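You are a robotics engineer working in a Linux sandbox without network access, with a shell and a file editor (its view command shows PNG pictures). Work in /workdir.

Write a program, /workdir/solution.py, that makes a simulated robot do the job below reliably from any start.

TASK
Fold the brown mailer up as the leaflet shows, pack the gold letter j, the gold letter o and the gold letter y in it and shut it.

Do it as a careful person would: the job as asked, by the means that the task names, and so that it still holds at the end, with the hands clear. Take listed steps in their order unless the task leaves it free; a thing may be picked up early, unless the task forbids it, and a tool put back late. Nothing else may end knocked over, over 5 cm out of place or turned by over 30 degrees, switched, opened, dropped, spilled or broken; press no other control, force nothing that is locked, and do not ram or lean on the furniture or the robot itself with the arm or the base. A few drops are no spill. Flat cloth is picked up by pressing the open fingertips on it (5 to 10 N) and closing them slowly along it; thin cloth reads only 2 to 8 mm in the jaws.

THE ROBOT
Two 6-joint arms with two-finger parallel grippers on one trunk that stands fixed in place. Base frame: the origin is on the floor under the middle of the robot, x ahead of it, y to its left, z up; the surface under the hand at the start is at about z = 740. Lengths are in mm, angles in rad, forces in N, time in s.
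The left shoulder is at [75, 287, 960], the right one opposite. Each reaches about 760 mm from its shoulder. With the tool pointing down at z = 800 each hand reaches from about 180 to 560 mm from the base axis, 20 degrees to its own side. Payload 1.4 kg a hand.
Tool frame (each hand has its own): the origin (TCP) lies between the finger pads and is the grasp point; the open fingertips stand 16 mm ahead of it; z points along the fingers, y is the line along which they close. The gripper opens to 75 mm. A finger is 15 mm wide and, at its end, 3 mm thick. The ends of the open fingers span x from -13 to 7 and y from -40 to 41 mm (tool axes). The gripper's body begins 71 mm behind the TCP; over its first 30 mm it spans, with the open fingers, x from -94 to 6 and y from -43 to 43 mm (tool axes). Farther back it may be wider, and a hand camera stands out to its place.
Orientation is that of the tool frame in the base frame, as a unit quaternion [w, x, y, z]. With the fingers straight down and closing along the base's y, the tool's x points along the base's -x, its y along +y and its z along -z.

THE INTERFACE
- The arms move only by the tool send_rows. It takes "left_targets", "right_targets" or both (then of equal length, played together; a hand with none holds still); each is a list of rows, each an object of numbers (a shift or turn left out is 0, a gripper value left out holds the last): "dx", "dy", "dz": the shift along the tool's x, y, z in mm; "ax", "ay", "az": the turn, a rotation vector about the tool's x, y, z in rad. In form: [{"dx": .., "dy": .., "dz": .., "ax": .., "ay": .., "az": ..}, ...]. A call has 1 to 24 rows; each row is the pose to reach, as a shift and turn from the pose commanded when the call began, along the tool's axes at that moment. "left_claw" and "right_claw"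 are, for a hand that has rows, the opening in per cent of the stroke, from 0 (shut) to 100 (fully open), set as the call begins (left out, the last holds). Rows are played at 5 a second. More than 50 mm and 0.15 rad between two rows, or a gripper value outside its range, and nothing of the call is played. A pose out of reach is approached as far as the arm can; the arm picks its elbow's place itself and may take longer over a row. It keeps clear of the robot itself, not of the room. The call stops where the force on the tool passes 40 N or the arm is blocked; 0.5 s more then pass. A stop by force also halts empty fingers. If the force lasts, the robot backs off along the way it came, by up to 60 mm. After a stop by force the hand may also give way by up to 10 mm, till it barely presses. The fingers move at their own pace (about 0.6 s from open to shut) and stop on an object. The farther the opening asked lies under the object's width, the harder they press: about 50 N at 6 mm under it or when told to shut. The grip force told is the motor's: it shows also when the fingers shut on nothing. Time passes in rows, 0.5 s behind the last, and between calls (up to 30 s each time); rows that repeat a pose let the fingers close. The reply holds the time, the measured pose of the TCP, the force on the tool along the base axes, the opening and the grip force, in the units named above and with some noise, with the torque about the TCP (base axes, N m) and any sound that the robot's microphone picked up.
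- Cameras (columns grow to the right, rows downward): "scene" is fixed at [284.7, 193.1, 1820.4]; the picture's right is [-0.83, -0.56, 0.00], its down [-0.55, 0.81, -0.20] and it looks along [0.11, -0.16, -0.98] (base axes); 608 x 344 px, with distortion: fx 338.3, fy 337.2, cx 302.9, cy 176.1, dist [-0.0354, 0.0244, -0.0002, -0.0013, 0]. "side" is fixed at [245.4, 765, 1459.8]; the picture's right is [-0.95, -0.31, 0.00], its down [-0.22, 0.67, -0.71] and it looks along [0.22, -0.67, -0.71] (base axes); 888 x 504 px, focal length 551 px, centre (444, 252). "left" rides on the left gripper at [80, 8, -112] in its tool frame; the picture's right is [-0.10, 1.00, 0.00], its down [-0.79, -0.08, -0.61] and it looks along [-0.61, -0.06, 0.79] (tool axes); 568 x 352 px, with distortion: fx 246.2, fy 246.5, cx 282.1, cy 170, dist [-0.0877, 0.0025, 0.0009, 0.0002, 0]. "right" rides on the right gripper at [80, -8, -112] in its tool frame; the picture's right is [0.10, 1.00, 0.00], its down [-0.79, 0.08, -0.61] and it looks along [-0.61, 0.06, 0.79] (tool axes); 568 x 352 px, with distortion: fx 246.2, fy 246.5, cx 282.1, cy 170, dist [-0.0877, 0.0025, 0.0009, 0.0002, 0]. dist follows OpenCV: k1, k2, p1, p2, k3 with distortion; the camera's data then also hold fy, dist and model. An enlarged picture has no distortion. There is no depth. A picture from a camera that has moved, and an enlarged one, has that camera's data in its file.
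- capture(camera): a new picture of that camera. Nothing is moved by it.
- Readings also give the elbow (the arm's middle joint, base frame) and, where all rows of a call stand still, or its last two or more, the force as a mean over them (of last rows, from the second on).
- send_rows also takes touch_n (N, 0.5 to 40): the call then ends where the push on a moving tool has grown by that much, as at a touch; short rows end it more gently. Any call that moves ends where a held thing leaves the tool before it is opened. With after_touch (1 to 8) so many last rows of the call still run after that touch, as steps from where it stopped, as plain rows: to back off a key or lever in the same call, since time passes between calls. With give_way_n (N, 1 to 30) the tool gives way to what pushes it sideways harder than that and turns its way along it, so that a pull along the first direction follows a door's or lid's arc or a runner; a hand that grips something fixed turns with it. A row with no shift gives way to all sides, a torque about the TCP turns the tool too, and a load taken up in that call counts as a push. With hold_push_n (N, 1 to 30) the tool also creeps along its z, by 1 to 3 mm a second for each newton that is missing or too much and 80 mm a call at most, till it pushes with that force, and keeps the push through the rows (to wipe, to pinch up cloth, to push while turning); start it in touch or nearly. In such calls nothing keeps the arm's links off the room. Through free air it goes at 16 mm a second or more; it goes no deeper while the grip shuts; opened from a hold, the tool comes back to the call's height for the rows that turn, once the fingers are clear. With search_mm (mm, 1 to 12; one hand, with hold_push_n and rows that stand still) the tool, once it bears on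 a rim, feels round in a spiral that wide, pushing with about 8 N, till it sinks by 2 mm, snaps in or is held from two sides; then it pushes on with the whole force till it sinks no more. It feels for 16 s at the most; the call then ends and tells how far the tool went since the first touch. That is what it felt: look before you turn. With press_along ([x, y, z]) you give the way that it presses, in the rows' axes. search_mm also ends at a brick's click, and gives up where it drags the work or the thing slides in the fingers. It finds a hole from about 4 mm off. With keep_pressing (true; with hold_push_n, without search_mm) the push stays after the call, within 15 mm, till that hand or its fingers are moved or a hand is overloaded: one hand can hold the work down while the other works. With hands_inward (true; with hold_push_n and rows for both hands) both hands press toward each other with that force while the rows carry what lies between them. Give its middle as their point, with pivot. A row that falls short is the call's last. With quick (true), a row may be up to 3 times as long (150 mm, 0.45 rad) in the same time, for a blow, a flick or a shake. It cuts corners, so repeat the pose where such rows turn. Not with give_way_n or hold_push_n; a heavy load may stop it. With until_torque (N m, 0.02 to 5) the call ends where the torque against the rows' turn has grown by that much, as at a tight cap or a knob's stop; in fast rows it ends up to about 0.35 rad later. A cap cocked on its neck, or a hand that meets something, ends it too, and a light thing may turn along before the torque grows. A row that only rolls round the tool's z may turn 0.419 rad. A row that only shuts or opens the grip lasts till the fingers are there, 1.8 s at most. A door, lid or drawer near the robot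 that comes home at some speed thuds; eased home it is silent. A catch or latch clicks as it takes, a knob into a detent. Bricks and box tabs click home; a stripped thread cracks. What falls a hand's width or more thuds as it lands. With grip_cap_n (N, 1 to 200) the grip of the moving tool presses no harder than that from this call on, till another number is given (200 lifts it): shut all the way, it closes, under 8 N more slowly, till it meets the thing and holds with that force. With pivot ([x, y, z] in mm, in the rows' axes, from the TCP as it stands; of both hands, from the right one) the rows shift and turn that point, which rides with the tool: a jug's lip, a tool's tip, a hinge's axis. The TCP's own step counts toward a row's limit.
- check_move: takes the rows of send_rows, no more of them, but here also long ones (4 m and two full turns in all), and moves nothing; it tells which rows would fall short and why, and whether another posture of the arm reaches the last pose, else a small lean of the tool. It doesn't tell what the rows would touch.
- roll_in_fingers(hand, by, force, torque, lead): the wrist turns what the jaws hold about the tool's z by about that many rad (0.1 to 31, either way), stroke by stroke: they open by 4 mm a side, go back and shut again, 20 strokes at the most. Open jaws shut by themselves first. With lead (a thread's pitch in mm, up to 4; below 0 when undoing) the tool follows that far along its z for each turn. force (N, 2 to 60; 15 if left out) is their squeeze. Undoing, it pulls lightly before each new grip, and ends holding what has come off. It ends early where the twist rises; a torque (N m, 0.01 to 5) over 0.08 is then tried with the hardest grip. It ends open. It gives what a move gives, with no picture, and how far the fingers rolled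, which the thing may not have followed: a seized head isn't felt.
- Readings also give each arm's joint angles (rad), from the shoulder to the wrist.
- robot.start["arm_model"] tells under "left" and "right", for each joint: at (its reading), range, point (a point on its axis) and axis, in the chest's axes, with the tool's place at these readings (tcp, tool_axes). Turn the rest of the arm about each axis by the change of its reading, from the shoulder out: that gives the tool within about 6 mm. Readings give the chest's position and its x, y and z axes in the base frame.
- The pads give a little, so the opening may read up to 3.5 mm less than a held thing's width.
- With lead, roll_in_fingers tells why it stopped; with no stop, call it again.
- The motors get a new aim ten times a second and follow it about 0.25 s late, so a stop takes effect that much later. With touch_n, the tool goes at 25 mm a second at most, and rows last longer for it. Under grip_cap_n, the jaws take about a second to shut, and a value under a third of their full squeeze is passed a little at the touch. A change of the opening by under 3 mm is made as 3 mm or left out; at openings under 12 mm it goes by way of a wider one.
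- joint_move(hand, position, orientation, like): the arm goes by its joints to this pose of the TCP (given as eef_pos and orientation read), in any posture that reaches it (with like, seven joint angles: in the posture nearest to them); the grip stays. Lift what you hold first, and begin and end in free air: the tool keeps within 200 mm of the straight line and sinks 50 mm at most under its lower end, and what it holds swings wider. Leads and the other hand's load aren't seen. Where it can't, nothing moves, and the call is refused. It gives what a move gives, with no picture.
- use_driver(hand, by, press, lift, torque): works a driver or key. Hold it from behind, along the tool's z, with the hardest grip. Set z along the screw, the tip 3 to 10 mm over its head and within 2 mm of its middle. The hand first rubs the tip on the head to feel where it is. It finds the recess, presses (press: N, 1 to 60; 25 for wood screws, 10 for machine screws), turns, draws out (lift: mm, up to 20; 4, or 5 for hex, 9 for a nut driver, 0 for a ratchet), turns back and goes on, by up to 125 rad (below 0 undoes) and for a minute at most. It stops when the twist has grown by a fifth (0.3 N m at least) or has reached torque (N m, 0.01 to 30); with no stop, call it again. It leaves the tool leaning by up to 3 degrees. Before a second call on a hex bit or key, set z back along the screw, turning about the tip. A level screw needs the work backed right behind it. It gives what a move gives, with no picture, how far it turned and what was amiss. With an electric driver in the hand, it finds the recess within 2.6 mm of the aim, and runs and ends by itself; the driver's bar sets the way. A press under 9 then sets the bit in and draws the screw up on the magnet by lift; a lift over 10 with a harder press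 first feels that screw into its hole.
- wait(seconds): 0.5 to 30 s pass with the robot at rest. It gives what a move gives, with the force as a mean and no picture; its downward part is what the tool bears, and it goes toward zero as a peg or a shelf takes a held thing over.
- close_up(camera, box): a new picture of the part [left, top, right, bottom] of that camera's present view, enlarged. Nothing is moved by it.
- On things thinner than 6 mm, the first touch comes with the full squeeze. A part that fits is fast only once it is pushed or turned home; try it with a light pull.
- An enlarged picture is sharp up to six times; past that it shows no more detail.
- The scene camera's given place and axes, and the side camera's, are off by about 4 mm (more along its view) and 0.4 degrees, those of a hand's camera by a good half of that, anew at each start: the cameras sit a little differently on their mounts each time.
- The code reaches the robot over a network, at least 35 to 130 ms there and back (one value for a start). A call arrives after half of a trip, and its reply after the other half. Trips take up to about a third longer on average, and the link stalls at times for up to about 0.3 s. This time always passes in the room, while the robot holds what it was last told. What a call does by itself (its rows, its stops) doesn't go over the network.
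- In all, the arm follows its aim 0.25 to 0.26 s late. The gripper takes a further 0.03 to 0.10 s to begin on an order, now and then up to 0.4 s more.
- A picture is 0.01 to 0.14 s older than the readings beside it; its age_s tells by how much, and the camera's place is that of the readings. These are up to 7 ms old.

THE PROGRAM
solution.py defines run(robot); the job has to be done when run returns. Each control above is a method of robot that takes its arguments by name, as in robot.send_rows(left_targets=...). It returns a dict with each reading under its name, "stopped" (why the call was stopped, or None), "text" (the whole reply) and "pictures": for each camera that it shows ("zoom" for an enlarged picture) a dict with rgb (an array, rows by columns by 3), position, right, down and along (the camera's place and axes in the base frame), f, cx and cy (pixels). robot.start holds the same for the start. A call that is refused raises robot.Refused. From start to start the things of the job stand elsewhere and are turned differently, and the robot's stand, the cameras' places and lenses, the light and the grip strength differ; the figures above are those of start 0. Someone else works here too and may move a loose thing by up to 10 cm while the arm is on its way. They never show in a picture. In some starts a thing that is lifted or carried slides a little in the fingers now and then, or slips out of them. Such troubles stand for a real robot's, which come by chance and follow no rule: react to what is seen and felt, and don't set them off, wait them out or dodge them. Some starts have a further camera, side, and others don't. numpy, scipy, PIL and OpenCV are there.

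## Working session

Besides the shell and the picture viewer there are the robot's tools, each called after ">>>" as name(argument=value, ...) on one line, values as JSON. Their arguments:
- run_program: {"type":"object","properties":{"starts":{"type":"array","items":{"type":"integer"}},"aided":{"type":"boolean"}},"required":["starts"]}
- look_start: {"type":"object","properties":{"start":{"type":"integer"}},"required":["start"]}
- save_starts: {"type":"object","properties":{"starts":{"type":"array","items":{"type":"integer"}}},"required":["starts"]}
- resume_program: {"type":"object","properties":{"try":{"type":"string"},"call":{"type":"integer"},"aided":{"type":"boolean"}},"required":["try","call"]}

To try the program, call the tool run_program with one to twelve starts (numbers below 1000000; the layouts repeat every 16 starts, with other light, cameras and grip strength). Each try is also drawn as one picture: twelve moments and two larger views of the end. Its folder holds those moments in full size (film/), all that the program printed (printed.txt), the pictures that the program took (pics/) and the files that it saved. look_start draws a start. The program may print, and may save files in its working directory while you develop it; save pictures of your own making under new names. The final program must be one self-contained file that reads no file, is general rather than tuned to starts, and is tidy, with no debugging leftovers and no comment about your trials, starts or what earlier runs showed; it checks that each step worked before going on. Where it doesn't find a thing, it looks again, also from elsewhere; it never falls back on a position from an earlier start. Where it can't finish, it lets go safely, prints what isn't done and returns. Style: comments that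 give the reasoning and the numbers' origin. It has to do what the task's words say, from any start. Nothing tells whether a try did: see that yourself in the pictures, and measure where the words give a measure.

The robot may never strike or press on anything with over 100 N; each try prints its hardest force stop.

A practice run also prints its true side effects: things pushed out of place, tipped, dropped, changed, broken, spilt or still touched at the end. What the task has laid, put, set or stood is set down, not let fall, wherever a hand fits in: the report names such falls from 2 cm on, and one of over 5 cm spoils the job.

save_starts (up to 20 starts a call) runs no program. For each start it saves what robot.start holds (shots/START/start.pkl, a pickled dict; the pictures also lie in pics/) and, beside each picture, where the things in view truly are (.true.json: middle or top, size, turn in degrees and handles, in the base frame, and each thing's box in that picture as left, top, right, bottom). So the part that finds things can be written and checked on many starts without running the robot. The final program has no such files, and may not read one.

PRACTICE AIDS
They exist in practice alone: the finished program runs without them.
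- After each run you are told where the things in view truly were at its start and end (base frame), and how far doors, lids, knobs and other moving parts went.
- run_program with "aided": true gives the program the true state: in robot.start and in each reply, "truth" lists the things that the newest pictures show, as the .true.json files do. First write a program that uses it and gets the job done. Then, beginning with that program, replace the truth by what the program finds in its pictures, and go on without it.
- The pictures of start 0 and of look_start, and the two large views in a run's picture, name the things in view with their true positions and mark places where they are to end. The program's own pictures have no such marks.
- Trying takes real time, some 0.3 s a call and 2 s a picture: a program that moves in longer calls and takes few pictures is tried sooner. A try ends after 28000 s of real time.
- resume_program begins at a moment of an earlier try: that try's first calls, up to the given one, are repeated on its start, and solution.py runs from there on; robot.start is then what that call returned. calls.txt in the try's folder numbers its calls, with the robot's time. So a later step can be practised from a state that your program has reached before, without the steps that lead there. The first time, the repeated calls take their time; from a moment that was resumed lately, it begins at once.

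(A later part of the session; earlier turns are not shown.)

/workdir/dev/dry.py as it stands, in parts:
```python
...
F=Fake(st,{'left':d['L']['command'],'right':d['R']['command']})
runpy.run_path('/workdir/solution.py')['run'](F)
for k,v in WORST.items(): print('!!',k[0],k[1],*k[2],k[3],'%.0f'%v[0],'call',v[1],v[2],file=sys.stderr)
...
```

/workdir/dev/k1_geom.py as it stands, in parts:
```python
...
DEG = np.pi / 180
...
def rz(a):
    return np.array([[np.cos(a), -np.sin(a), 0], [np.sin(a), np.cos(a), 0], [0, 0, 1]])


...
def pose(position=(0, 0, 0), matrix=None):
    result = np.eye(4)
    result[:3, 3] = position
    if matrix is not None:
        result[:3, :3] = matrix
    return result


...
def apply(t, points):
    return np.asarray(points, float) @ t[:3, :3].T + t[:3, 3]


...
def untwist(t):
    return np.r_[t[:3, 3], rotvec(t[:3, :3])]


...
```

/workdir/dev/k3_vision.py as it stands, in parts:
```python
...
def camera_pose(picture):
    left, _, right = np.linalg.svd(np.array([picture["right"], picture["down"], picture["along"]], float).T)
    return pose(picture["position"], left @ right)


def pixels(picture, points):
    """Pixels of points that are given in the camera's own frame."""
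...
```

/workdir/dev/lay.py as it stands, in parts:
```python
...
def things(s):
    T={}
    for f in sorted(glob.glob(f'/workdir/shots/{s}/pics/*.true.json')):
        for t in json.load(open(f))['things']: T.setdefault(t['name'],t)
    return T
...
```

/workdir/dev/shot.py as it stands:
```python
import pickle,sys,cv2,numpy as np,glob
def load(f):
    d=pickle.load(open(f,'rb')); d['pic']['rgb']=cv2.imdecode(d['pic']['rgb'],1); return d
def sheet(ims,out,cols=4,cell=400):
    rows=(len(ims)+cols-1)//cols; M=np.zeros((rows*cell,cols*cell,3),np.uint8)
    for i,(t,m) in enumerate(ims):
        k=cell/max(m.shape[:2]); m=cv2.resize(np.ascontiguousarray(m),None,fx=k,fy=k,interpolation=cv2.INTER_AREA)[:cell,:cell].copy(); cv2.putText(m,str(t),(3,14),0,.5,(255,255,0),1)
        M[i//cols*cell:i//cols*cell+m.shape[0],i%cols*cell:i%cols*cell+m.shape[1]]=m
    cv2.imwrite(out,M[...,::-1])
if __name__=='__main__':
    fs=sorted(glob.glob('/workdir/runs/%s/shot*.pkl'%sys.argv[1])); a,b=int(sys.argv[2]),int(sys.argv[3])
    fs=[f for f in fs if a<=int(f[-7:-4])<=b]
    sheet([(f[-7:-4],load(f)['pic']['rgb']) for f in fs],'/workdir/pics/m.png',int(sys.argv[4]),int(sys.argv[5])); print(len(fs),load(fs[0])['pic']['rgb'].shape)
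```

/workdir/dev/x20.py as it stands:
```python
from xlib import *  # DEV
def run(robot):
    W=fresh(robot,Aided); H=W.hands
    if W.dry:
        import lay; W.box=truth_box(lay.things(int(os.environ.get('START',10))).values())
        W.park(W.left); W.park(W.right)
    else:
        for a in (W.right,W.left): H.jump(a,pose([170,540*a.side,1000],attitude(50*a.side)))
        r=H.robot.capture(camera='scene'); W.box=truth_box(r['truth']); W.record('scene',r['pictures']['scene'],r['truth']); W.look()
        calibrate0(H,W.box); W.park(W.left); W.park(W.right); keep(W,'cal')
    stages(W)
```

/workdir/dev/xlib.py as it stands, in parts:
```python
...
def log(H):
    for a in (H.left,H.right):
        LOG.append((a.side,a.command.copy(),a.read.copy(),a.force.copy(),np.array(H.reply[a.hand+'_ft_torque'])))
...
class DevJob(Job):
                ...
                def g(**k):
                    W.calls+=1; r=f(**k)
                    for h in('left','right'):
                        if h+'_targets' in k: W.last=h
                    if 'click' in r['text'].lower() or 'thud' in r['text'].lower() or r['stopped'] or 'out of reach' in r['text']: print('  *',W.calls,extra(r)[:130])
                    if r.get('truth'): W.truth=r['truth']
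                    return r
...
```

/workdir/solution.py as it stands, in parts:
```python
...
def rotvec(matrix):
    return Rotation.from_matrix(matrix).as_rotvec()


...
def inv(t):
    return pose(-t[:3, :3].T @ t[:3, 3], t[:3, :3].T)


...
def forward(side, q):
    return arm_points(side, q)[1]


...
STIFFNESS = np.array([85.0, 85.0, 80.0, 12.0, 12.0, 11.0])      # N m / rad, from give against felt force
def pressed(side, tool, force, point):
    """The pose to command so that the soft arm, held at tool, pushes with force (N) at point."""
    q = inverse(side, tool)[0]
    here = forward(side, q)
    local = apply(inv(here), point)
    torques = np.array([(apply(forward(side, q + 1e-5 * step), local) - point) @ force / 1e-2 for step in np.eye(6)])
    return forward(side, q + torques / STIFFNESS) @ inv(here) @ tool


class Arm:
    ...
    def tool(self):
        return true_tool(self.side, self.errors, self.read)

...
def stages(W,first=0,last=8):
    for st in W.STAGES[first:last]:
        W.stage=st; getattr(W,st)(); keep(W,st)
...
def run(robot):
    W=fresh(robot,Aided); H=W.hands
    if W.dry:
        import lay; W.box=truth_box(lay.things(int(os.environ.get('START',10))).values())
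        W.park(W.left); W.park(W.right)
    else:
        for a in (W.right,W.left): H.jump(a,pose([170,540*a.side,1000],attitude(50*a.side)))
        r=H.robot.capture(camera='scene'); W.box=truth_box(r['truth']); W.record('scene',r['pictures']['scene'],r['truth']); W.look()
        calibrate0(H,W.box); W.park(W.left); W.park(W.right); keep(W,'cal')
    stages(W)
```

View /workdir/pics/m.png

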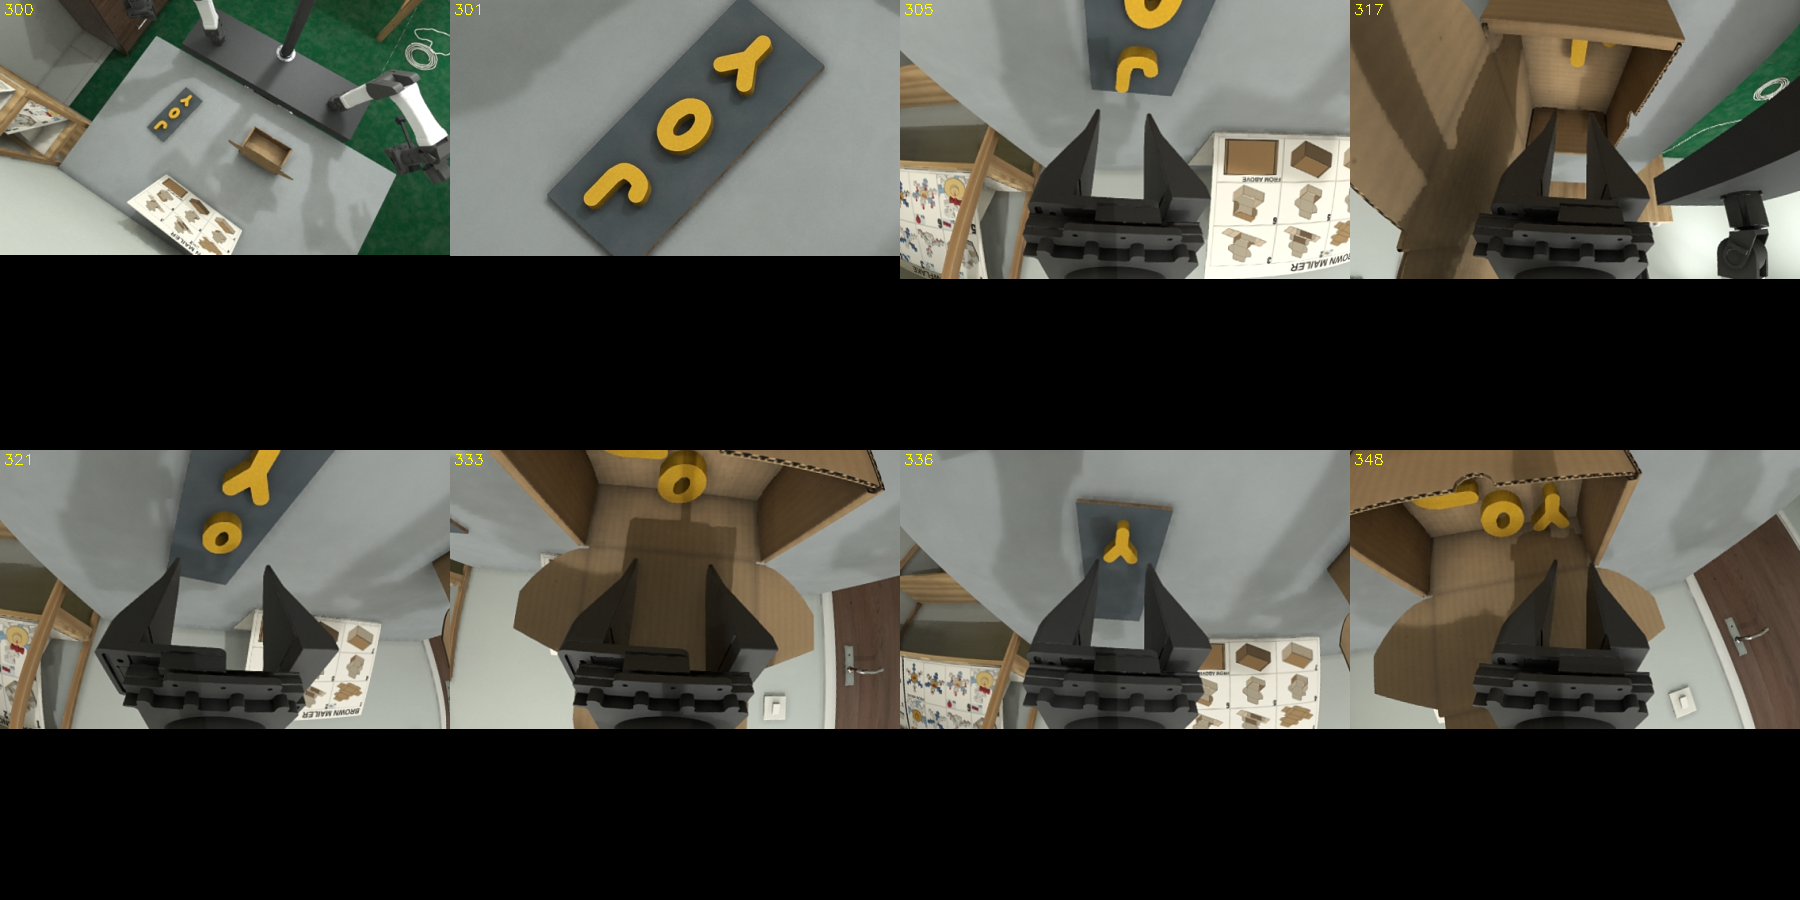

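```bash
cd /workdir; grep -h "blocked" runs/*/printed.txt | cut -c1-190 | head -8; cd dev; cat > /tmp/off.py <<'E'
import re
s=open('/workdir/solution.py').read()
s=s.replace("    return forward(side, q + torques / STIFFNESS) @ inv(here) @ tool","""    out=forward(side, q + torques / STIFFNESS) @ inv(here) @ tool
    import traceback; nm=[f.name for f in traceback.extract_stack() if f.name not in('plan','bearing','<listcomp>','pressed','finger','hand','turned','choose','<genexpr>')][-1]
    if not any(f.name=='choose' for f in traceback.extract_stack()): 
        d=np.linalg.norm(out[:3,3]-tool[:3,3])
        if d>62: print(nm,side,round(d),(torques/STIFFNESS).round(2).tolist(),round(np.linalg.norm(rotvec(out[:3,:3]@tool[:3,:3].T)),2),file=sys.stderr)
    return out""").replace("stages(W)\n","stages(W,0,5)\n")
open('/workdir/solution.py','w').write(s)
E
python3 /tmp/off.py; (START=1 python3 dry.py 1 2>&1 | sort -k1,2 -k3,3nr | awk '{k=$1$2; if(c[k]++<2)print}' >/tmp/a.txt & START=9 python3 dry.py 9 2>&1 | sort -k1,2 -k3,3nr | awk '{k=$1$2; if(c[k]++<2)print}' > /tmp/b.txt; wait); cat /tmp/a.txt /tmp/b.txt
```

```text
  * 204 stops so far: 2, the hardest at 40 N | stopped in row 12 (right hand): the arm was blocked; the commanded pose is now the measured one
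  * 139 stops so far: 1 | stopped in row 11 (right hand): the arm was blocked (hand on something outside); the commanded pose is now the m
dry ok, calls 307
hold_down -1 117 [0.0, 0.09, 0.06, 0.15, -0.04, -0.02] 0.31
hold_down -1 76 [0.0, 0.08, 0.05, 0.07, 0.05, -0.02] 0.2
prop_walls -1 93 [0.0, 0.1, 0.06, 0.06, 0.15, -0.0] 0.25
prop_walls -1 74 [0.0, 0.09, 0.04, 0.0, 0.12, 0.0] 0.18
straddle 1 87 [-0.0, 0.1, 0.05, -0.04, 0.2, -0.06] 0.21
straddle 1 86 [0.0, 0.1, 0.05, 0.04, -0.19, 0.06] 0.24
dry ok, calls 305
hold_down -1 81 [0.0, 0.08, 0.05, 0.09, 0.05, -0.02] 0.22
prop_walls -1 93 [0.0, 0.1, 0.06, 0.06, 0.15, -0.0] 0.25
prop_walls -1 74 [0.0, 0.09, 0.04, 0.0, 0.12, 0.0] 0.18
straddle 1 89 [0.0, 0.09, 0.05, 0.1, -0.17, 0.06] 0.27
straddle 1 89 [0.0, 0.09, 0.06, 0.09, -0.14, 0.05] 0.26
```

```bash
cd /workdir
cd dev; python3 - <<'E'
s=open('k4_arm.py').read()
s=s.replace('''    return forward(side, q + torques / STIFFNESS) @ inv(here) @ tool''','''    give = torques / STIFFNESS
    lead = untwist(inv(here) @ forward(side, q + give))
    # An arm that is about 100 mm or 0.3 rad short of its command counts as blocked: at long reach press less.
    give /= max(1, np.linalg.norm(lead[:3]) / 88, np.linalg.norm(lead[3:]) / 0.26)
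    return forward(side, q + give) @ inv(here) @ tool''')
open('k4_arm.py','w').write(s)
E
cat > t8.py <<'E'
import pickle,lay
from k5_letters import *
np.set_printoptions(precision=2,suppress=True,linewidth=200)
for s in range(16):
    st=pickle.load(open(f'/workdir/shots/{s}/start.pkl','rb')); T=lay.things(s); c=T['brown mailer']; box=pose([*c['centre'][:2],740],rz((c['yaw']+90)*DEG)); out=[]
    for cam in('scene','left'):
        p=st['pictures'][cam]; rgb=cv2.blur(p['rgb'],(2,2)).astype(np.float32)+8; h=np.log(rgb[...,0]/rgb[...,2]); g=np.log(rgb[...,1]/np.sqrt(rgb[...,0]*rgb[...,2])); grey=rgb.mean(2)
        def at(P):
            u=pixels(p,apply(inv(camera_pose(p)),P)).round().astype(int); u=u[(u>0).all(1)&(u<np.array(h.shape[::-1])).all(1)]; return u[:,1],u[:,0]
        m=(grey>70)&(np.abs(h)<.4)&(np.abs(g)<.15); h0=np.median(h[m]); g0=np.median(g[m])
        k=at(apply(box,[[u,v,3] for u in range(-100,290,8) for v in range(-60,60,8)])); a=(h[k]-h0); ok=a>.2
        out.append('%s h0 %.2f g0 %.2f grey %d card %s g %s'%(cam[0],h0,g0,np.median(grey[m]),np.percentile(a[ok],[5,50,95]) if ok.sum() else '',np.percentile(g[k][ok]-g0,[50]) if ok.sum() else ''))
        if cam=='scene':
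            c=T['gold letter o']['centre']; k=at(np.array([[c[0]+x,c[1]+y,765] for x in range(-120,120,3) for y in range(-120,120,3)])); a=h[k]-h0; ok=a>1.0
            out.append('gold %s g %s'%(np.percentile(a[ok],[25,50,95]),np.percentile(g[k][ok]-g0,[50])) if ok.sum() else '')
    print(s,*out)
E
python3 t8.py; head -7 ../runs/047_start1/printed.txt | cut -c1-70
```

```text
0 s h0 0.14 g0 0.02 grey 136 card [0.41 0.44 0.49] g [0.05] gold [1.1  1.17 1.34] g [0.34] l h0 0.09 g0 0.04 grey 137 card [0.39 0.43 0.48] g [0.05]
1 s h0 -0.02 g0 0.02 grey 160 card [0.38 0.45 0.47] g [0.05] gold [1.1  1.18 1.47] g [0.34] l h0 0.01 g0 0.02 grey 151 card [0.41 0.45 0.47] g [0.05]
2 s h0 0.08 g0 0.04 grey 144 card [0.4  0.43 0.46] g [0.03] gold [1.11 1.17 1.64] g [0.33] l h0 0.01 g0 0.04 grey 134 card [0.39 0.45 0.48] g [0.04]
3 s h0 0.00 g0 0.01 grey 139 card [0.42 0.45 0.47] g [0.04] gold [1.09 1.17 1.45] g [0.33] l h0 -0.02 g0 0.02 grey 147 card [0.43 0.45 0.48] g [0.04]
4 s h0 -0.03 g0 0.04 grey 131 card [0.32 0.44 0.47] g [0.03] gold [1.08 1.17 1.31] g [0.32] l h0 -0.01 g0 0.03 grey 140 card [0.44 0.46 0.49] g [0.04]
5 s h0 -0.02 g0 0.03 grey 130 card [0.42 0.45 0.49] g [0.04] gold [1.16 1.24 1.73] g [0.36] l h0 -0.02 g0 0.03 grey 140 card [0.43 0.46 0.49] g [0.04]
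6 s h0 -0.04 g0 0.03 grey 139 card [0.37 0.44 0.47] g [0.04] gold [1.12 1.22 1.57] g [0.35] l h0 -0.04 g0 0.03 grey 155 card [0.38 0.4  0.43] g [0.03]
7 s h0 -0.02 g0 0.03 grey 145 card [0.36 0.43 0.46] g [0.04] gold [1.07 1.14 1.56] g [0.33] l h0 -0.01 g0 0.02 grey 148 card [0.42 0.45 0.48] g [0.04]
8 s h0 -0.05 g0 0.04 grey 151 card [0.41 0.44 0.47] g [0.04] gold [1.1  1.25 1.38] g [0.37] l h0 -0.02 g0 0.04 grey 168 card [0.4  0.43 0.47] g [0.04]
9 s h0 0.01 g0 0.04 grey 157 card [0.38 0.45 0.48] g [0.04] gold [1.08 1.14 1.58] g [0.32] l h0 -0.02 g0 0.03 grey 142 card [0.42 0.45 0.48] g [0.04]
10 s h0 -0.01 g0 0.02 grey 192 card [0.41 0.43 0.45] g [0.04] gold [1.04 1.08 1.52] g [0.35] l h0 0.11 g0 0.02 grey 173 card [0.41 0.44 0.46] g [0.05]
11 s h0 -0.07 g0 0.01 grey 156 card [0.41 0.43 0.46] g [0.04] gold [1.09 1.19 1.33] g [0.34] l h0 -0.03 g0 0.03 grey 142 card [0.42 0.44 0.46] g [0.04]
12 s h0 -0.02 g0 0.03 grey 177 card [0.37 0.39 0.43] g [0.04] gold [1.05 1.1  1.74] g [0.32] l h0 0.02 g0 0.02 grey 185 card [0.38 0.41 0.45] g [0.04]
13 s h0 0.01 g0 0.03 grey 153 card [0.41 0.44 0.46] g [0.04] gold [1.11 1.16 1.77] g [0.33] l h0 0.01 g0 0.01 grey 157 card [0.42 0.44 0.47] g [0.05]
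14 s h0 -0.02 g0 0.02 grey 179 card [0.34 0.45 0.47] g [0.05] gold [1.13 1.19 1.43] g [0.35] l h0 -0.02 g0 0.03 grey 149 card [0.37 0.45 0.48] g [0.05]
15 s h0 0.21 g0 0.01 grey 137 card [0.43 0.45 0.49] g [0.05] gold [1.12 1.24 1.53] g [0.36] l h0 0.08 g0 0.02 grey 127 card [0.42 0.45 0.48] g [0.04]
left 142 innov [4.3 5.8 5.1] [-0.3 -0.6  3.4]
left 119 innov [-2.9  2.9  1.5] [1.  0.2 0.4]
left 167 innov [-0.7 -1.9 -0.5] [-0.1  0.2 -0.1]
left 142 innov [0.9 0.8 0. ] [-0.1 -0.1  0.1]
left 158 innov [2.5 0.5 0.5] [-0.1 -0.1 -0.1]
left 124 innov [-0.6 -0.7  0.2] [-0.1  0.1 -0.1]
== kept cal call 28 box[452, 265, 741] y9 t0 F=0 Lfe=-0 Li=0 Lo=0 Lt=0
```

```bash
cd /workdir/dev && wc -l k*.py xlib.py x20.py && cat k1_geom.py k2_model.py k3_vision.py
```

```text
  147 k1_geom.py
   94 k2_model.py
   68 k3_vision.py
  202 k4_arm.py
  147 k5_letters.py
  436 k6_work.py
  148 k7_job.py
  139 xlib.py
   11 x20.py
 1392 total
import itertools

import numpy as np
import cv2
from scipy.ndimage import map_coordinates
from scipy.optimize import least_squares
from scipy.spatial import cKDTree
from scipy.spatial.transform import Rotation

TABLE = 740.0          # height of the table top
DEG = np.pi / 180


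# --------------------------------------------------------------------------
# Poses are 4 x 4 matrices, in mm.
# --------------------------------------------------------------------------

def rot(vector):
    angle = float(np.linalg.norm(vector))
    if angle < 1e-12:
        return np.eye(3)
    x, y, z = np.asarray(vector, float) / angle
    k = np.array([[0, -z, y], [z, 0, -x], [-y, x, 0]])
    return np.eye(3) + np.sin(angle) * k + (1 - np.cos(angle)) * k @ k


def rx(a):
    return np.array([[1, 0, 0], [0, np.cos(a), -np.sin(a)], [0, np.sin(a), np.cos(a)]])


def ry(a):
    return np.array([[np.cos(a), 0, np.sin(a)], [0, 1, 0], [-np.sin(a), 0, np.cos(a)]])


def rz(a):
    return np.array([[np.cos(a), -np.sin(a), 0], [np.sin(a), np.cos(a), 0], [0, 0, 1]])


def rotvec(matrix):
    return Rotation.from_matrix(matrix).as_rotvec()


def unit(vector):
    vector = np.asarray(vector, float)
    return vector / np.linalg.norm(vector)


def pose(position=(0, 0, 0), matrix=None):
    result = np.eye(4)
    result[:3, 3] = position
    if matrix is not None:
        result[:3, :3] = matrix
    return result


def inv(t):
    return pose(-t[:3, :3].T @ t[:3, 3], t[:3, :3].T)


def apply(t, points):
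    return np.asarray(points, float) @ t[:3, :3].T + t[:3, 3]


def twist(x):
    return pose(x[:3], rot(x[3:]))


def untwist(t):
    return np.r_[t[:3, 3], rotvec(t[:3, :3])]


def shifted(t, offset):
    return pose(offset) @ t


def between(a, b, share):
    turn = rotvec(a[:3, :3].T @ b[:3, :3])
    return pose(a[:3, 3] + share * (b[:3, 3] - a[:3, 3]), a[:3, :3] @ rot(share * turn))


def hinge(point, axis, angle):
    matrix = rot(np.asarray(axis, float) * angle)
    return pose(np.asarray(point, float) - matrix @ point, matrix)


def from_quaternion(q):
    return Rotation.from_quat([q[1], q[2], q[3], q[0]]).as_matrix()


def to_quaternion(matrix):
    x, y, z, w = Rotation.from_matrix(matrix).as_quat()
    return [float(w), float(x), float(y), float(z)]


# --------------------------------------------------------------------------
# The arm.  Lengths and ranges are those of robot.start["arm_model"].
# Joints: swing, shoulder, elbow, wrist pitch, wrist yaw, roll, with the signs
# made alike for both arms.  side is +1 for the left and -1 for the right.
# --------------------------------------------------------------------------

UPPER_ARM, FOREARM, FOREARM_KINK, WRIST_LINK = 264.0, 252.2, 0.2402, 74.0
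WRIST_TO_TCP = np.array([44.0, 0.0, 166.4])
JOINT_LOW = np.array([-2.5, -1.53, 0.24, -1.535, -1.535, -2.059])
JOINT_HIGH = np.array([2.5, 2.05, 3.05, 1.535, 1.535, 2.059])


def arm_root(side):
    return np.array([60.0, 300.0 * side, 960.0])


def arm_points(side, q):
    """Shoulder, elbow, wrist pitch joint, wrist centre, and the tool's pose."""
    swing = rz(q[0])
    angles = (q[1], q[1] + q[2] - FOREARM_KINK, q[1] + q[2] + q[3])
    points = [arm_root(side) + 20 * swing[:, 0]]
    for length, angle in zip((UPPER_ARM, FOREARM, WRIST_LINK), angles):
        points.append(points[-1] + length * (swing @ [np.sin(angle), 0, np.cos(angle)]))
    matrix = swing @ ry(angles[2]) @ rx(q[4]) @ rz(q[5])
    return points, pose(points[-1] + matrix @ WRIST_TO_TCP, matrix)


def forward(side, q):
    return arm_points(side, q)[1]


def inverse(side, tool):
    """Joint angles for a tool pose, and how far (rad) they are inside their ranges."""
    wrist = tool[:3, 3] - tool[:3, :3] @ WRIST_TO_TCP - arm_root(side)
    swing = np.arctan2(wrist[1], wrist[0])
    local = rz(-swing) @ tool[:3, :3]
    pitch = np.arctan2(local[0, 2], local[2, 2]) % (2 * np.pi)
    yaw = -np.arcsin(np.clip(local[1, 2], -1, 1))
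    roll = np.arctan2(local[1, 0], local[1, 1])
    out = np.hypot(wrist[0], wrist[1]) - 20 - WRIST_LINK * np.sin(pitch)
    up = wrist[2] - WRIST_LINK * np.cos(pitch)
    span = np.hypot(out, up)
    bend = np.arccos(np.clip((span ** 2 - UPPER_ARM ** 2 - FOREARM ** 2) / (2 * UPPER_ARM * FOREARM), -1, 1))
    shoulder = np.arctan2(out, up) - np.arctan2(FOREARM * np.sin(bend), UPPER_ARM + FOREARM * np.cos(bend))
    elbow = bend + FOREARM_KINK
    q = np.array([swing, shoulder, elbow, pitch - shoulder - elbow, yaw, roll])
    stretch = (UPPER_ARM + FOREARM - span) / 150
    return q, min((q - JOINT_LOW).min(), (JOINT_HIGH - q).min(), stretch)


def read_joints(reply, hand, side):
    q = reply[hand + "_joint angles"]
    return np.array([-side * q[0], q[1], q[3], q[4], -side * (q[5] - np.pi / 2), -side * q[6]])
from k1_geom import *  # DEV

# --------------------------------------------------------------------------
# The mailer.  Its frame has the origin on the table under the middle of the
# floor, u toward the lid, v to the left.  The figures were measured on
# enlarged pictures of the flat blank; the creases lie in the card's mid-plane.
# --------------------------------------------------------------------------

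CARD = 3.0
WALL_U, WALL_HEIGHT = 61.5, 74.5          # creases of the front and back wall
EAR_V, EAR_END = 95.0, 152.3
SIDE_V, RIM_V, INNER_V, SIDE_END = 98.3, 173.3, 180.1, 252.5
LID_U, TUCK_U, TUCK_END = 136.0, 256.0, 324.7
WING_V, WING_END = 86.0, 152.0


def mirrored(half):
    return half + [(u, -v) for u, v in reversed(half)]


def make_panels():
    """name: (parent, a point of the crease, its axis, corners when flat)."""
    panels = {
        "floor": (None, None, None, mirrored([(-WALL_U, SIDE_V), (WALL_U, SIDE_V)])),
        "front": ("floor", (-WALL_U, 0), (0, 1),
                  mirrored([(-127.3, 5), (-131, 8.7), (-LID_U, 10), (-LID_U, EAR_V), (-WALL_U, EAR_V)])),
        "back": ("floor", (WALL_U, 0), (0, -1), mirrored([(WALL_U, EAR_V), (LID_U, EAR_V)])),
        "lid": ("back", (LID_U, 0), (0, -1), mirrored([(LID_U, WING_V), (TUCK_U, WING_V)])),
        "tuck": ("lid", (TUCK_U, 0), (0, -1),
                 mirrored([(TUCK_U, 82), (304.7, 82), (312.4, 80.5), (318.8, 76.1), (323.2, 69.7), (TUCK_END, 62)])),
    }
    ear = [(134, EAR_V), (132, 127.7), (118, EAR_END), (68.3, EAR_END), (64.3, 148.3), (64.3, EAR_V)]
    wing = [(139, WING_V), (142, 103), (150, 118), (160, 129.5), (170, 139), (189, WING_END), (225.7, WING_END),
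            (249.4, WING_V)]
    for s in (1, -1):
        for name, parent, crease, corners in (
                ("front ear", "front", EAR_V, [(-u, v) for u, v in ear]),
                ("back ear", "back", EAR_V, ear),
                ("wing", "lid", WING_V, wing),
                ("outer", "floor", SIDE_V, [(-62.5, SIDE_V), (-62.5, RIM_V), (62.5, RIM_V), (62.5, SIDE_V)]),
                ("rim", ("outer", s), RIM_V, [(-58.5, RIM_V), (-58.3, INNER_V), (58.3, INNER_V), (58.5, RIM_V)]),
                ("inner", ("rim", s), INNER_V,
                 [(-58.3, INNER_V), (-55.7, SIDE_END), (55.7, SIDE_END), (58.3, INNER_V)])):
            panels[name, s] = (parent, (0, s * crease), (s, 0), [(u, s * v) for u, v in corners])
    return panels


PANELS = make_panels()


def panel_poses(angles):
    """Where each panel has gone from its flat place, for crease angles in degrees."""
    poses = {"floor": np.eye(4)}
    for name, (parent, point, axis, _) in PANELS.items():
        if parent is not None:
            poses[name] = poses[parent] @ hinge(np.array([*point, CARD / 2]), (*axis, 0), angles.get(name, 0) * DEG)
    return poses


def card_clearance(points, angles):
    """Least distance of points to the panels that are off the table, each taken as a rectangle."""
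    least = np.inf
    for name, place in panel_poses(angles).items():
        if not np.allclose(place, np.eye(4)):
            corners, local = np.array(PANELS[name][3]), apply(inv(place), points)
            beyond = np.maximum([*corners.min(0), 0] - local, local - [*corners.max(0), CARD])
            least = min(least, np.linalg.norm(np.maximum(beyond, 0), axis=1).min())
    return least


def flat_outline():
    half = [(-127.3, 5), (-131, 8.7), (-LID_U, 10), (-LID_U, EAR_V), (-134, EAR_V), (-132, 127.7), (-118, EAR_END),
            (-68.3, EAR_END), (-62.5, 148.3), (-62.5, 174.5), (-58.5, 174.5), (-55.7, SIDE_END), (-44, SIDE_END),
            (-42.5, 255.7), (-22, 255.7), (-20.5, SIDE_END), (20.5, SIDE_END), (22, 255.7), (42.5, 255.7),
            (44, SIDE_END), (55.7, SIDE_END), (58.5, 174.5), (62.5, 174.5), (62.5, 148.3), (68.3, EAR_END),
            (118, EAR_END), (132, 127.7), (134, EAR_V), (LID_U, 88), (139, 88)]
    half += PANELS["wing", 1][3][1:-1] + [(248.7, 88), (TUCK_U, 87.5)] + PANELS["tuck"][3][:6]
    return np.array(mirrored(half), float)


OUTLINE = flat_outline()


def outline_samples(step=6.0):
    """Points along the longer edges of the flat blank's top face, with outward normals."""
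    points, normals = [], []
    for a, b in zip(OUTLINE, np.roll(OUTLINE, -1, 0)):
        length = np.linalg.norm(b - a)
        if length >= 14:
            along = (b - a) / length
            for s in np.linspace(4, length - 4, max(int((length - 8) / step) + 1, 2)):
                points.append([*(a + along * s), CARD])
                normals.append([-along[1], along[0], 0])
    return np.array(points), np.array(normals)
from k2_model import *  # DEV

# --------------------------------------------------------------------------
# Pictures.
# --------------------------------------------------------------------------


def camera_pose(picture):
    left, _, right = np.linalg.svd(np.array([picture["right"], picture["down"], picture["along"]], float).T)
    return pose(picture["position"], left @ right)


def pixels(picture, points):
    """Pixels of points that are given in the camera's own frame."""
    depth = np.maximum(points[..., 2], 1e-3)
    x, y = points[..., 0] / depth, points[..., 1] / depth
    if picture.get("dist") is not None:
        k1, k2, p1, p2, k3 = picture["dist"]
        r2 = np.minimum(x * x + y * y, 2.8)        # the lens model folds back far outside the picture
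        k = 1 + k1 * r2 + k2 * r2 ** 2 + k3 * r2 ** 3
        x, y = x * k + 2 * p1 * x * y + p2 * (r2 + 2 * x * x), y * k + p1 * (r2 + 2 * y * y) + 2 * p2 * x * y
    return np.stack([picture["cx"] + picture["f"] * x, picture["cy"] + picture.get("fy", picture["f"]) * y], -1)


def find_outline(picture, view, points, normals, reach):
    """Seek the step from brown card to grey table across the outline, within reach pixels."""
    rgb = picture["rgb"].astype(np.float32)
    height, width = rgb.shape[:2]
    seen = apply(view, points)
    at = pixels(picture, seen)
    along = pixels(picture, apply(view, points + np.cross(normals, [0, 0, 0.5]))) - at
    along /= np.linalg.norm(along, axis=1, keepdims=True) + 1e-9
    across = np.stack([along[:, 1], -along[:, 0]], 1)
    across *= np.sign((across * (pixels(picture, apply(view, points + normals * 0.5)) - at)).sum(1))[:, None]
    steps = np.arange(-reach - 4, reach + 4.01, 0.5)
    lines = at[:, None] + across[:, None] * steps[None, :, None]

    def profile(image):
        return np.mean([map_coordinates(image, np.moveaxis(lines + k * along[:, None], -1, 0)[::-1], order=1,
                                        mode="nearest") for k in (-1, 0, 1)], 0)

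    brown, grey = profile(rgb[..., 0] - rgb[..., 2]), profile(rgb.mean(2))
    hue = brown / (grey + 8)                       # unlike brightness, this does not jump at shadows
    drop = (hue[:, 2:-14] + hue[:, 4:-12] - hue[:, 12:-4] - hue[:, 14:-2]) / 2
    best = np.argmax(drop - 0.0005 * np.abs(steps[8:-8]), 1)
    rows, window = np.arange(len(points))[:, None], best[:, None] + np.arange(17)
    good = (seen[:, 2] > 30) & (at > 5).all(1) & (at < [width - 6, height - 6]).all(1)
    good &= drop[rows[:, 0], best] > 0.2
    good &= grey[rows, window][:, -1] > 0.55 * grey[rows, window][:, 0]     # else it is a dark finger's edge
    weight = np.maximum(-np.diff(brown[rows, window]), 0) ** 2
    offset = steps[best] + 0.5 * (weight * (np.arange(16) + 0.5)).sum(1) / (weight.sum(1) + 1e-9)
    return good, at + across * offset[:, None], across


def fit_flat_blank(picture, view, reaches):
    """Refine view (the blank's pose in the camera's frame).  Also gives its information matrix and support."""
    points, normals = outline_samples()
    for reach in reaches:
        good, found, across = find_outline(picture, view, points, normals, reach)

        def misfit(x):
            off = ((pixels(picture, apply(twist(x) @ view, points[good])) - found[good]) * across[good]).sum(1)
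            return np.r_[off, x[:3] * 0.02, x[3:] * 3]

        fit = least_squares(misfit, np.zeros(6), loss="cauchy", f_scale=max(reach / 8, 0.4),
                            x_scale=[1, 1, 1, 0.004, 0.004, 0.004])
        view = twist(fit.x) @ view
    return view, fit.jac.T @ fit.jac / 0.5 ** 2, int((np.abs(fit.fun[:-6]) < 0.7).sum())
```

```bash
cd /workdir/dev && cat k4_arm.py
```

```text
from k3_vision import *  # DEV

# --------------------------------------------------------------------------
# Where a hand truly is.  The motors' readings are off by an offset in each
# joint, a shift and tilt of the arm's root and some sag under the hand's
# weight; the camera also sits a little off on its mount.
# --------------------------------------------------------------------------

#                      joint offsets (rad)                    root (mm, rad)       sag (rad / N m)
ERROR_MEAN = np.r_[0, 0, 0, 0, 0, 0, 0, 0, 0, 0, -0.015, 0.006, 0.011, 0.010, np.zeros(6)]
ERROR_SPREAD = np.r_[0.012, 0.012, 0.03, 0.06, 0.03, 0.04, 15, 5, 4, 0.008, 0.008, 0.005, 0.005, 0.005,
                     2.5, 2.5, 2.5, 0.004, 0.004, 0.004]


def sag_torques(side, q):
    """Gravity's torque (N m) on elbow, wrist pitch and wrist yaw, from rough link masses."""
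    points, tool = arm_points(side, q)
    pitch_axis = rz(q[0])[:, 1]
    yaw_axis = rz(q[0]) @ ry(q[1] + q[2] + q[3])[:, 0]
    masses = [((points[1] + points[2]) / 2, 0.85), ((points[2] + points[3]) / 2, 0.46),
              (apply(tool, [-44, 0, -131]), 0.35), (apply(tool, [-40, 0, -95]), 0.55)]
    return np.array([sum(-9.81e-3 * kg * (axis[0] * (at - joint)[1] - axis[1] * (at - joint)[0])
                         for at, kg in masses[k:])
                     for k, (axis, joint) in enumerate(zip((pitch_axis, pitch_axis, yaw_axis), points[1:]))])


def true_tool(side, errors, read):
    q = inverse(side, read)[0]
    bent = q + errors[:6]
    bent[2:5] += errors[11:14] * sag_torques(side, q)
    root = pose(arm_root(side))
    return root @ twist(np.r_[errors[6:11], 0]) @ inv(root) @ forward(side, bent) @ inv(forward(side, q)) @ read


STIFFNESS = np.array([85.0, 85.0, 80.0, 12.0, 12.0, 11.0])      # N m / rad, from give against felt force


def pressed(side, tool, force, point):
    """The pose to command so that the soft arm, held at tool, pushes with force (N) at point."""
    q = inverse(side, tool)[0]
    here = forward(side, q)
    local = apply(inv(here), point)
    torques = np.array([(apply(forward(side, q + 1e-5 * step), local) - point) @ force / 1e-2 for step in np.eye(6)])
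    give = torques / STIFFNESS
    lead = untwist(inv(here) @ forward(side, q + give))
    # An arm that is about 100 mm or 0.3 rad short of its command counts as blocked: at long reach press less.
    give /= max(1, np.linalg.norm(lead[:3]) / 88, np.linalg.norm(lead[3:]) / 0.26)
    return forward(side, q + give) @ inv(here) @ tool


class Arm:
    def __init__(self, hand, start):
        self.hand, self.side = hand, 1 if hand == "left" else -1
        self.errors = ERROR_MEAN.copy()
        self.sightings = []
        self.adrift = False                # whether the commanded pose is known only roughly
        self.take(start)
        self.command = self.read.copy()
        self.mount = inv(self.read) @ camera_pose(start["pictures"][hand])

    def take(self, reply):
        self.read = pose(reply[self.hand + "_eef_pos"], from_quaternion(reply[self.hand + "_orientation"]))
        self.force = np.array(reply[self.hand + "_wrist_force"], float)
        self.width = reply[self.hand + "_width"]

    @property
    def tool(self):
        return true_tool(self.side, self.errors, self.read)

    @property
    def aim(self):
        return true_tool(self.side, self.errors, self.command)

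    def reading_for(self, tool):
        read = tool
        for _ in range(4):
            read = twist(untwist(tool @ inv(true_tool(self.side, self.errors, read)) @ read))
        return read

    def margin(self, tool):
        """Room to the nearest limit: of a joint in rad, or of the beam in units of 150 mm."""
        read = self.reading_for(tool)
        return min(inverse(self.side, read)[1], beam_clearance(self.side, read) / 150)

    def swing_path(self, here, there):
        """Poses after here up to there, evenly spaced in the joints, so that none is out of range."""
        start, end = (inverse(self.side, self.reading_for(tool))[0] for tool in (here, there))
        shares = np.linspace(0, 1, int(np.abs(end - start).max() / 0.25) + 2)[1:-1]
        return [true_tool(self.side, self.errors, forward(self.side, start + k * (end - start))) for k in shares] + [there]

    def camera(self, picture, errors=None):
        """True pose of the hand's camera when it took the picture."""
        errors = self.errors if errors is None else errors
        return true_tool(self.side, errors, camera_pose(picture) @ inv(self.mount)) @ self.mount @ twist(errors[14:])

    def add_sighting(self, picture, box, view, information):
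        """Refit the errors to all views of the mailer so far."""
        scatter = np.diag([0.4, 0.4, 0.4, 0.0015, 0.0015, 0.0015]) ** 2      # play in the joints
        weight = np.linalg.cholesky(np.linalg.inv(np.linalg.inv(information) + scatter)).T
        self.sightings.append(({k: picture[k] for k in ("position", "right", "down", "along")}, box, view, weight))

        def misfit(x):
            errors = ERROR_MEAN + x * ERROR_SPREAD
            return np.concatenate([x] + [w @ untwist(inv(self.camera(p, errors)) @ b @ inv(v))
                                         for p, b, v, w in self.sightings])

        fit = least_squares(misfit, (self.errors - ERROR_MEAN) / ERROR_SPREAD, loss="soft_l1", f_scale=2.5,
                            max_nfev=6)
        self.errors = ERROR_MEAN + fit.x * ERROR_SPREAD


FINGERTIP = 16.0                       # ahead of the TCP
DOWN = np.diag([-1.0, 1.0, -1.0])      # fingers down, closing along y, camera toward the robot


def attitude(heading, lean=0.0, bank=0.0):
    """Tool axes from degrees: the heading of the fingers' slanted edge, the fingertips' lean
    toward that heading, and their lean to the left of it."""
    return rz(heading * DEG) @ rx(bank * DEG) @ ry(-lean * DEG) @ DOWN


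def tip_at(point, axes, x=0.0, y=0.0):
    """The tool's pose that puts the fingertips' point (x, y in tool axes) at a place."""
    return pose(np.asarray(point, float) - axes @ [x, y, FINGERTIP], axes)


def beam_clearance(side, tool):
    """Distance that the robot's own check leaves between the hand and the beam that carries the arms."""
    balls = np.array([[85, 18 * side, -150, 53], [-6, -45, -49, 57], [-6, 45, -49, 57], [-55, 13 * side, -59, 113]])
    at = apply(tool, balls[:, :3])
    return (np.hypot(np.maximum(at[:, 0] - 130, 0), np.maximum(np.abs(at[:, 2] - 825) - 25, 0)) - balls[:, 3]).min()


def wrist_clearance(one, other):
    """Distance to spare before the robot's own check stops the two wrists, 135 mm apart."""
    axis = [[-46, 0, z] for z in (-160, -178, -195)]
    return np.linalg.norm(apply(one, axis)[:, None] - apply(other, axis), axis=2).min() - 135


class Unfinished(Exception):
    """A step did not work and cannot be made good."""


class Hands:
    """Moves both arms through true poses; keeps the commanded poses that rows count from."""

    def __init__(self, robot):
        self.robot = robot
        self.left, self.right = Arm("left", robot.start), Arm("right", robot.start)
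        self.clicks = 0

    def take(self, reply):
        self.left.take(reply)
        self.right.take(reply)
        self.reply = reply
        self.clicks += str(reply.get("heard", "")).count("click")
        return reply

    def picture(self, camera):
        return self.robot.capture(camera=camera)["pictures"][camera]

    def jump(self, arm, tool):
        read = arm.reading_for(tool)
        self.take(self.robot.joint_move(hand=arm.hand, position=read[:3, 3].tolist(),
                                        orientation=to_quaternion(read[:3, :3])))
        arm.command, arm.adrift = read, False

    def play(self, arm, rows, **options):
        """One call.  Gives why it fell short, or None."""
        steps = [untwist(inv(arm.command) @ row).tolist() for row in rows]
        options[arm.hand + "_targets"] = [dict(zip(("dx", "dy", "dz", "ax", "ay", "az"), step)) for step in steps]
        reply = self.take(self.robot.send_rows(**options))
        arm.command = rows[-1]
        if reply["stopped"]:
            # A stop slackens both arms; the other one takes up its push again.
            other = self.right if arm is self.left else self.left
            held, arm.command, other.command = other.command, arm.read.copy(), other.read.copy()
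            if 3 < np.linalg.norm(held[:3, 3] - other.read[:3, 3]) < 45 and "restoring" not in self.__dict__:
                self.restoring = True
                self.play(other, [between(other.read, held, share) for share in (0.25, 0.5, 0.75, 1)])
                del self.restoring
            return reply["stopped"]
        if any("out of reach" in key for key in reply):
            arm.command, arm.adrift = arm.read.copy(), True
            return "out of reach"

    def move(self, arm, tools, speed, jaws=None, rest=0, **options):
        """Through true poses at speed (mm/s, and 1 rad for 160 mm), with the jaws' opening in mm and
        so many still rows at the end.  Gives why it fell short, or None."""
        rows = []
        for last, goal in zip([arm.aim] + tools, tools):
            step = untwist(inv(last) @ goal)
            count = int(np.ceil(max(1, np.linalg.norm(step[:3]) / min(speed / 5, 45),
                                    np.linalg.norm(step[3:]) / min(speed / 800, 0.135))))
            rows += [arm.reading_for(between(last, goal, (k + 1) / count)) for k in range(count)]
        rows += rows[-1:] * rest
        if jaws is not None:
            options[arm.hand + "_claw"] = float(np.clip(jaws / 0.75, 0, 100))
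        for first in range(0, len(rows), 24):
            why = self.play(arm, rows[first:first + 24], **options)
            if why:
                return why
```

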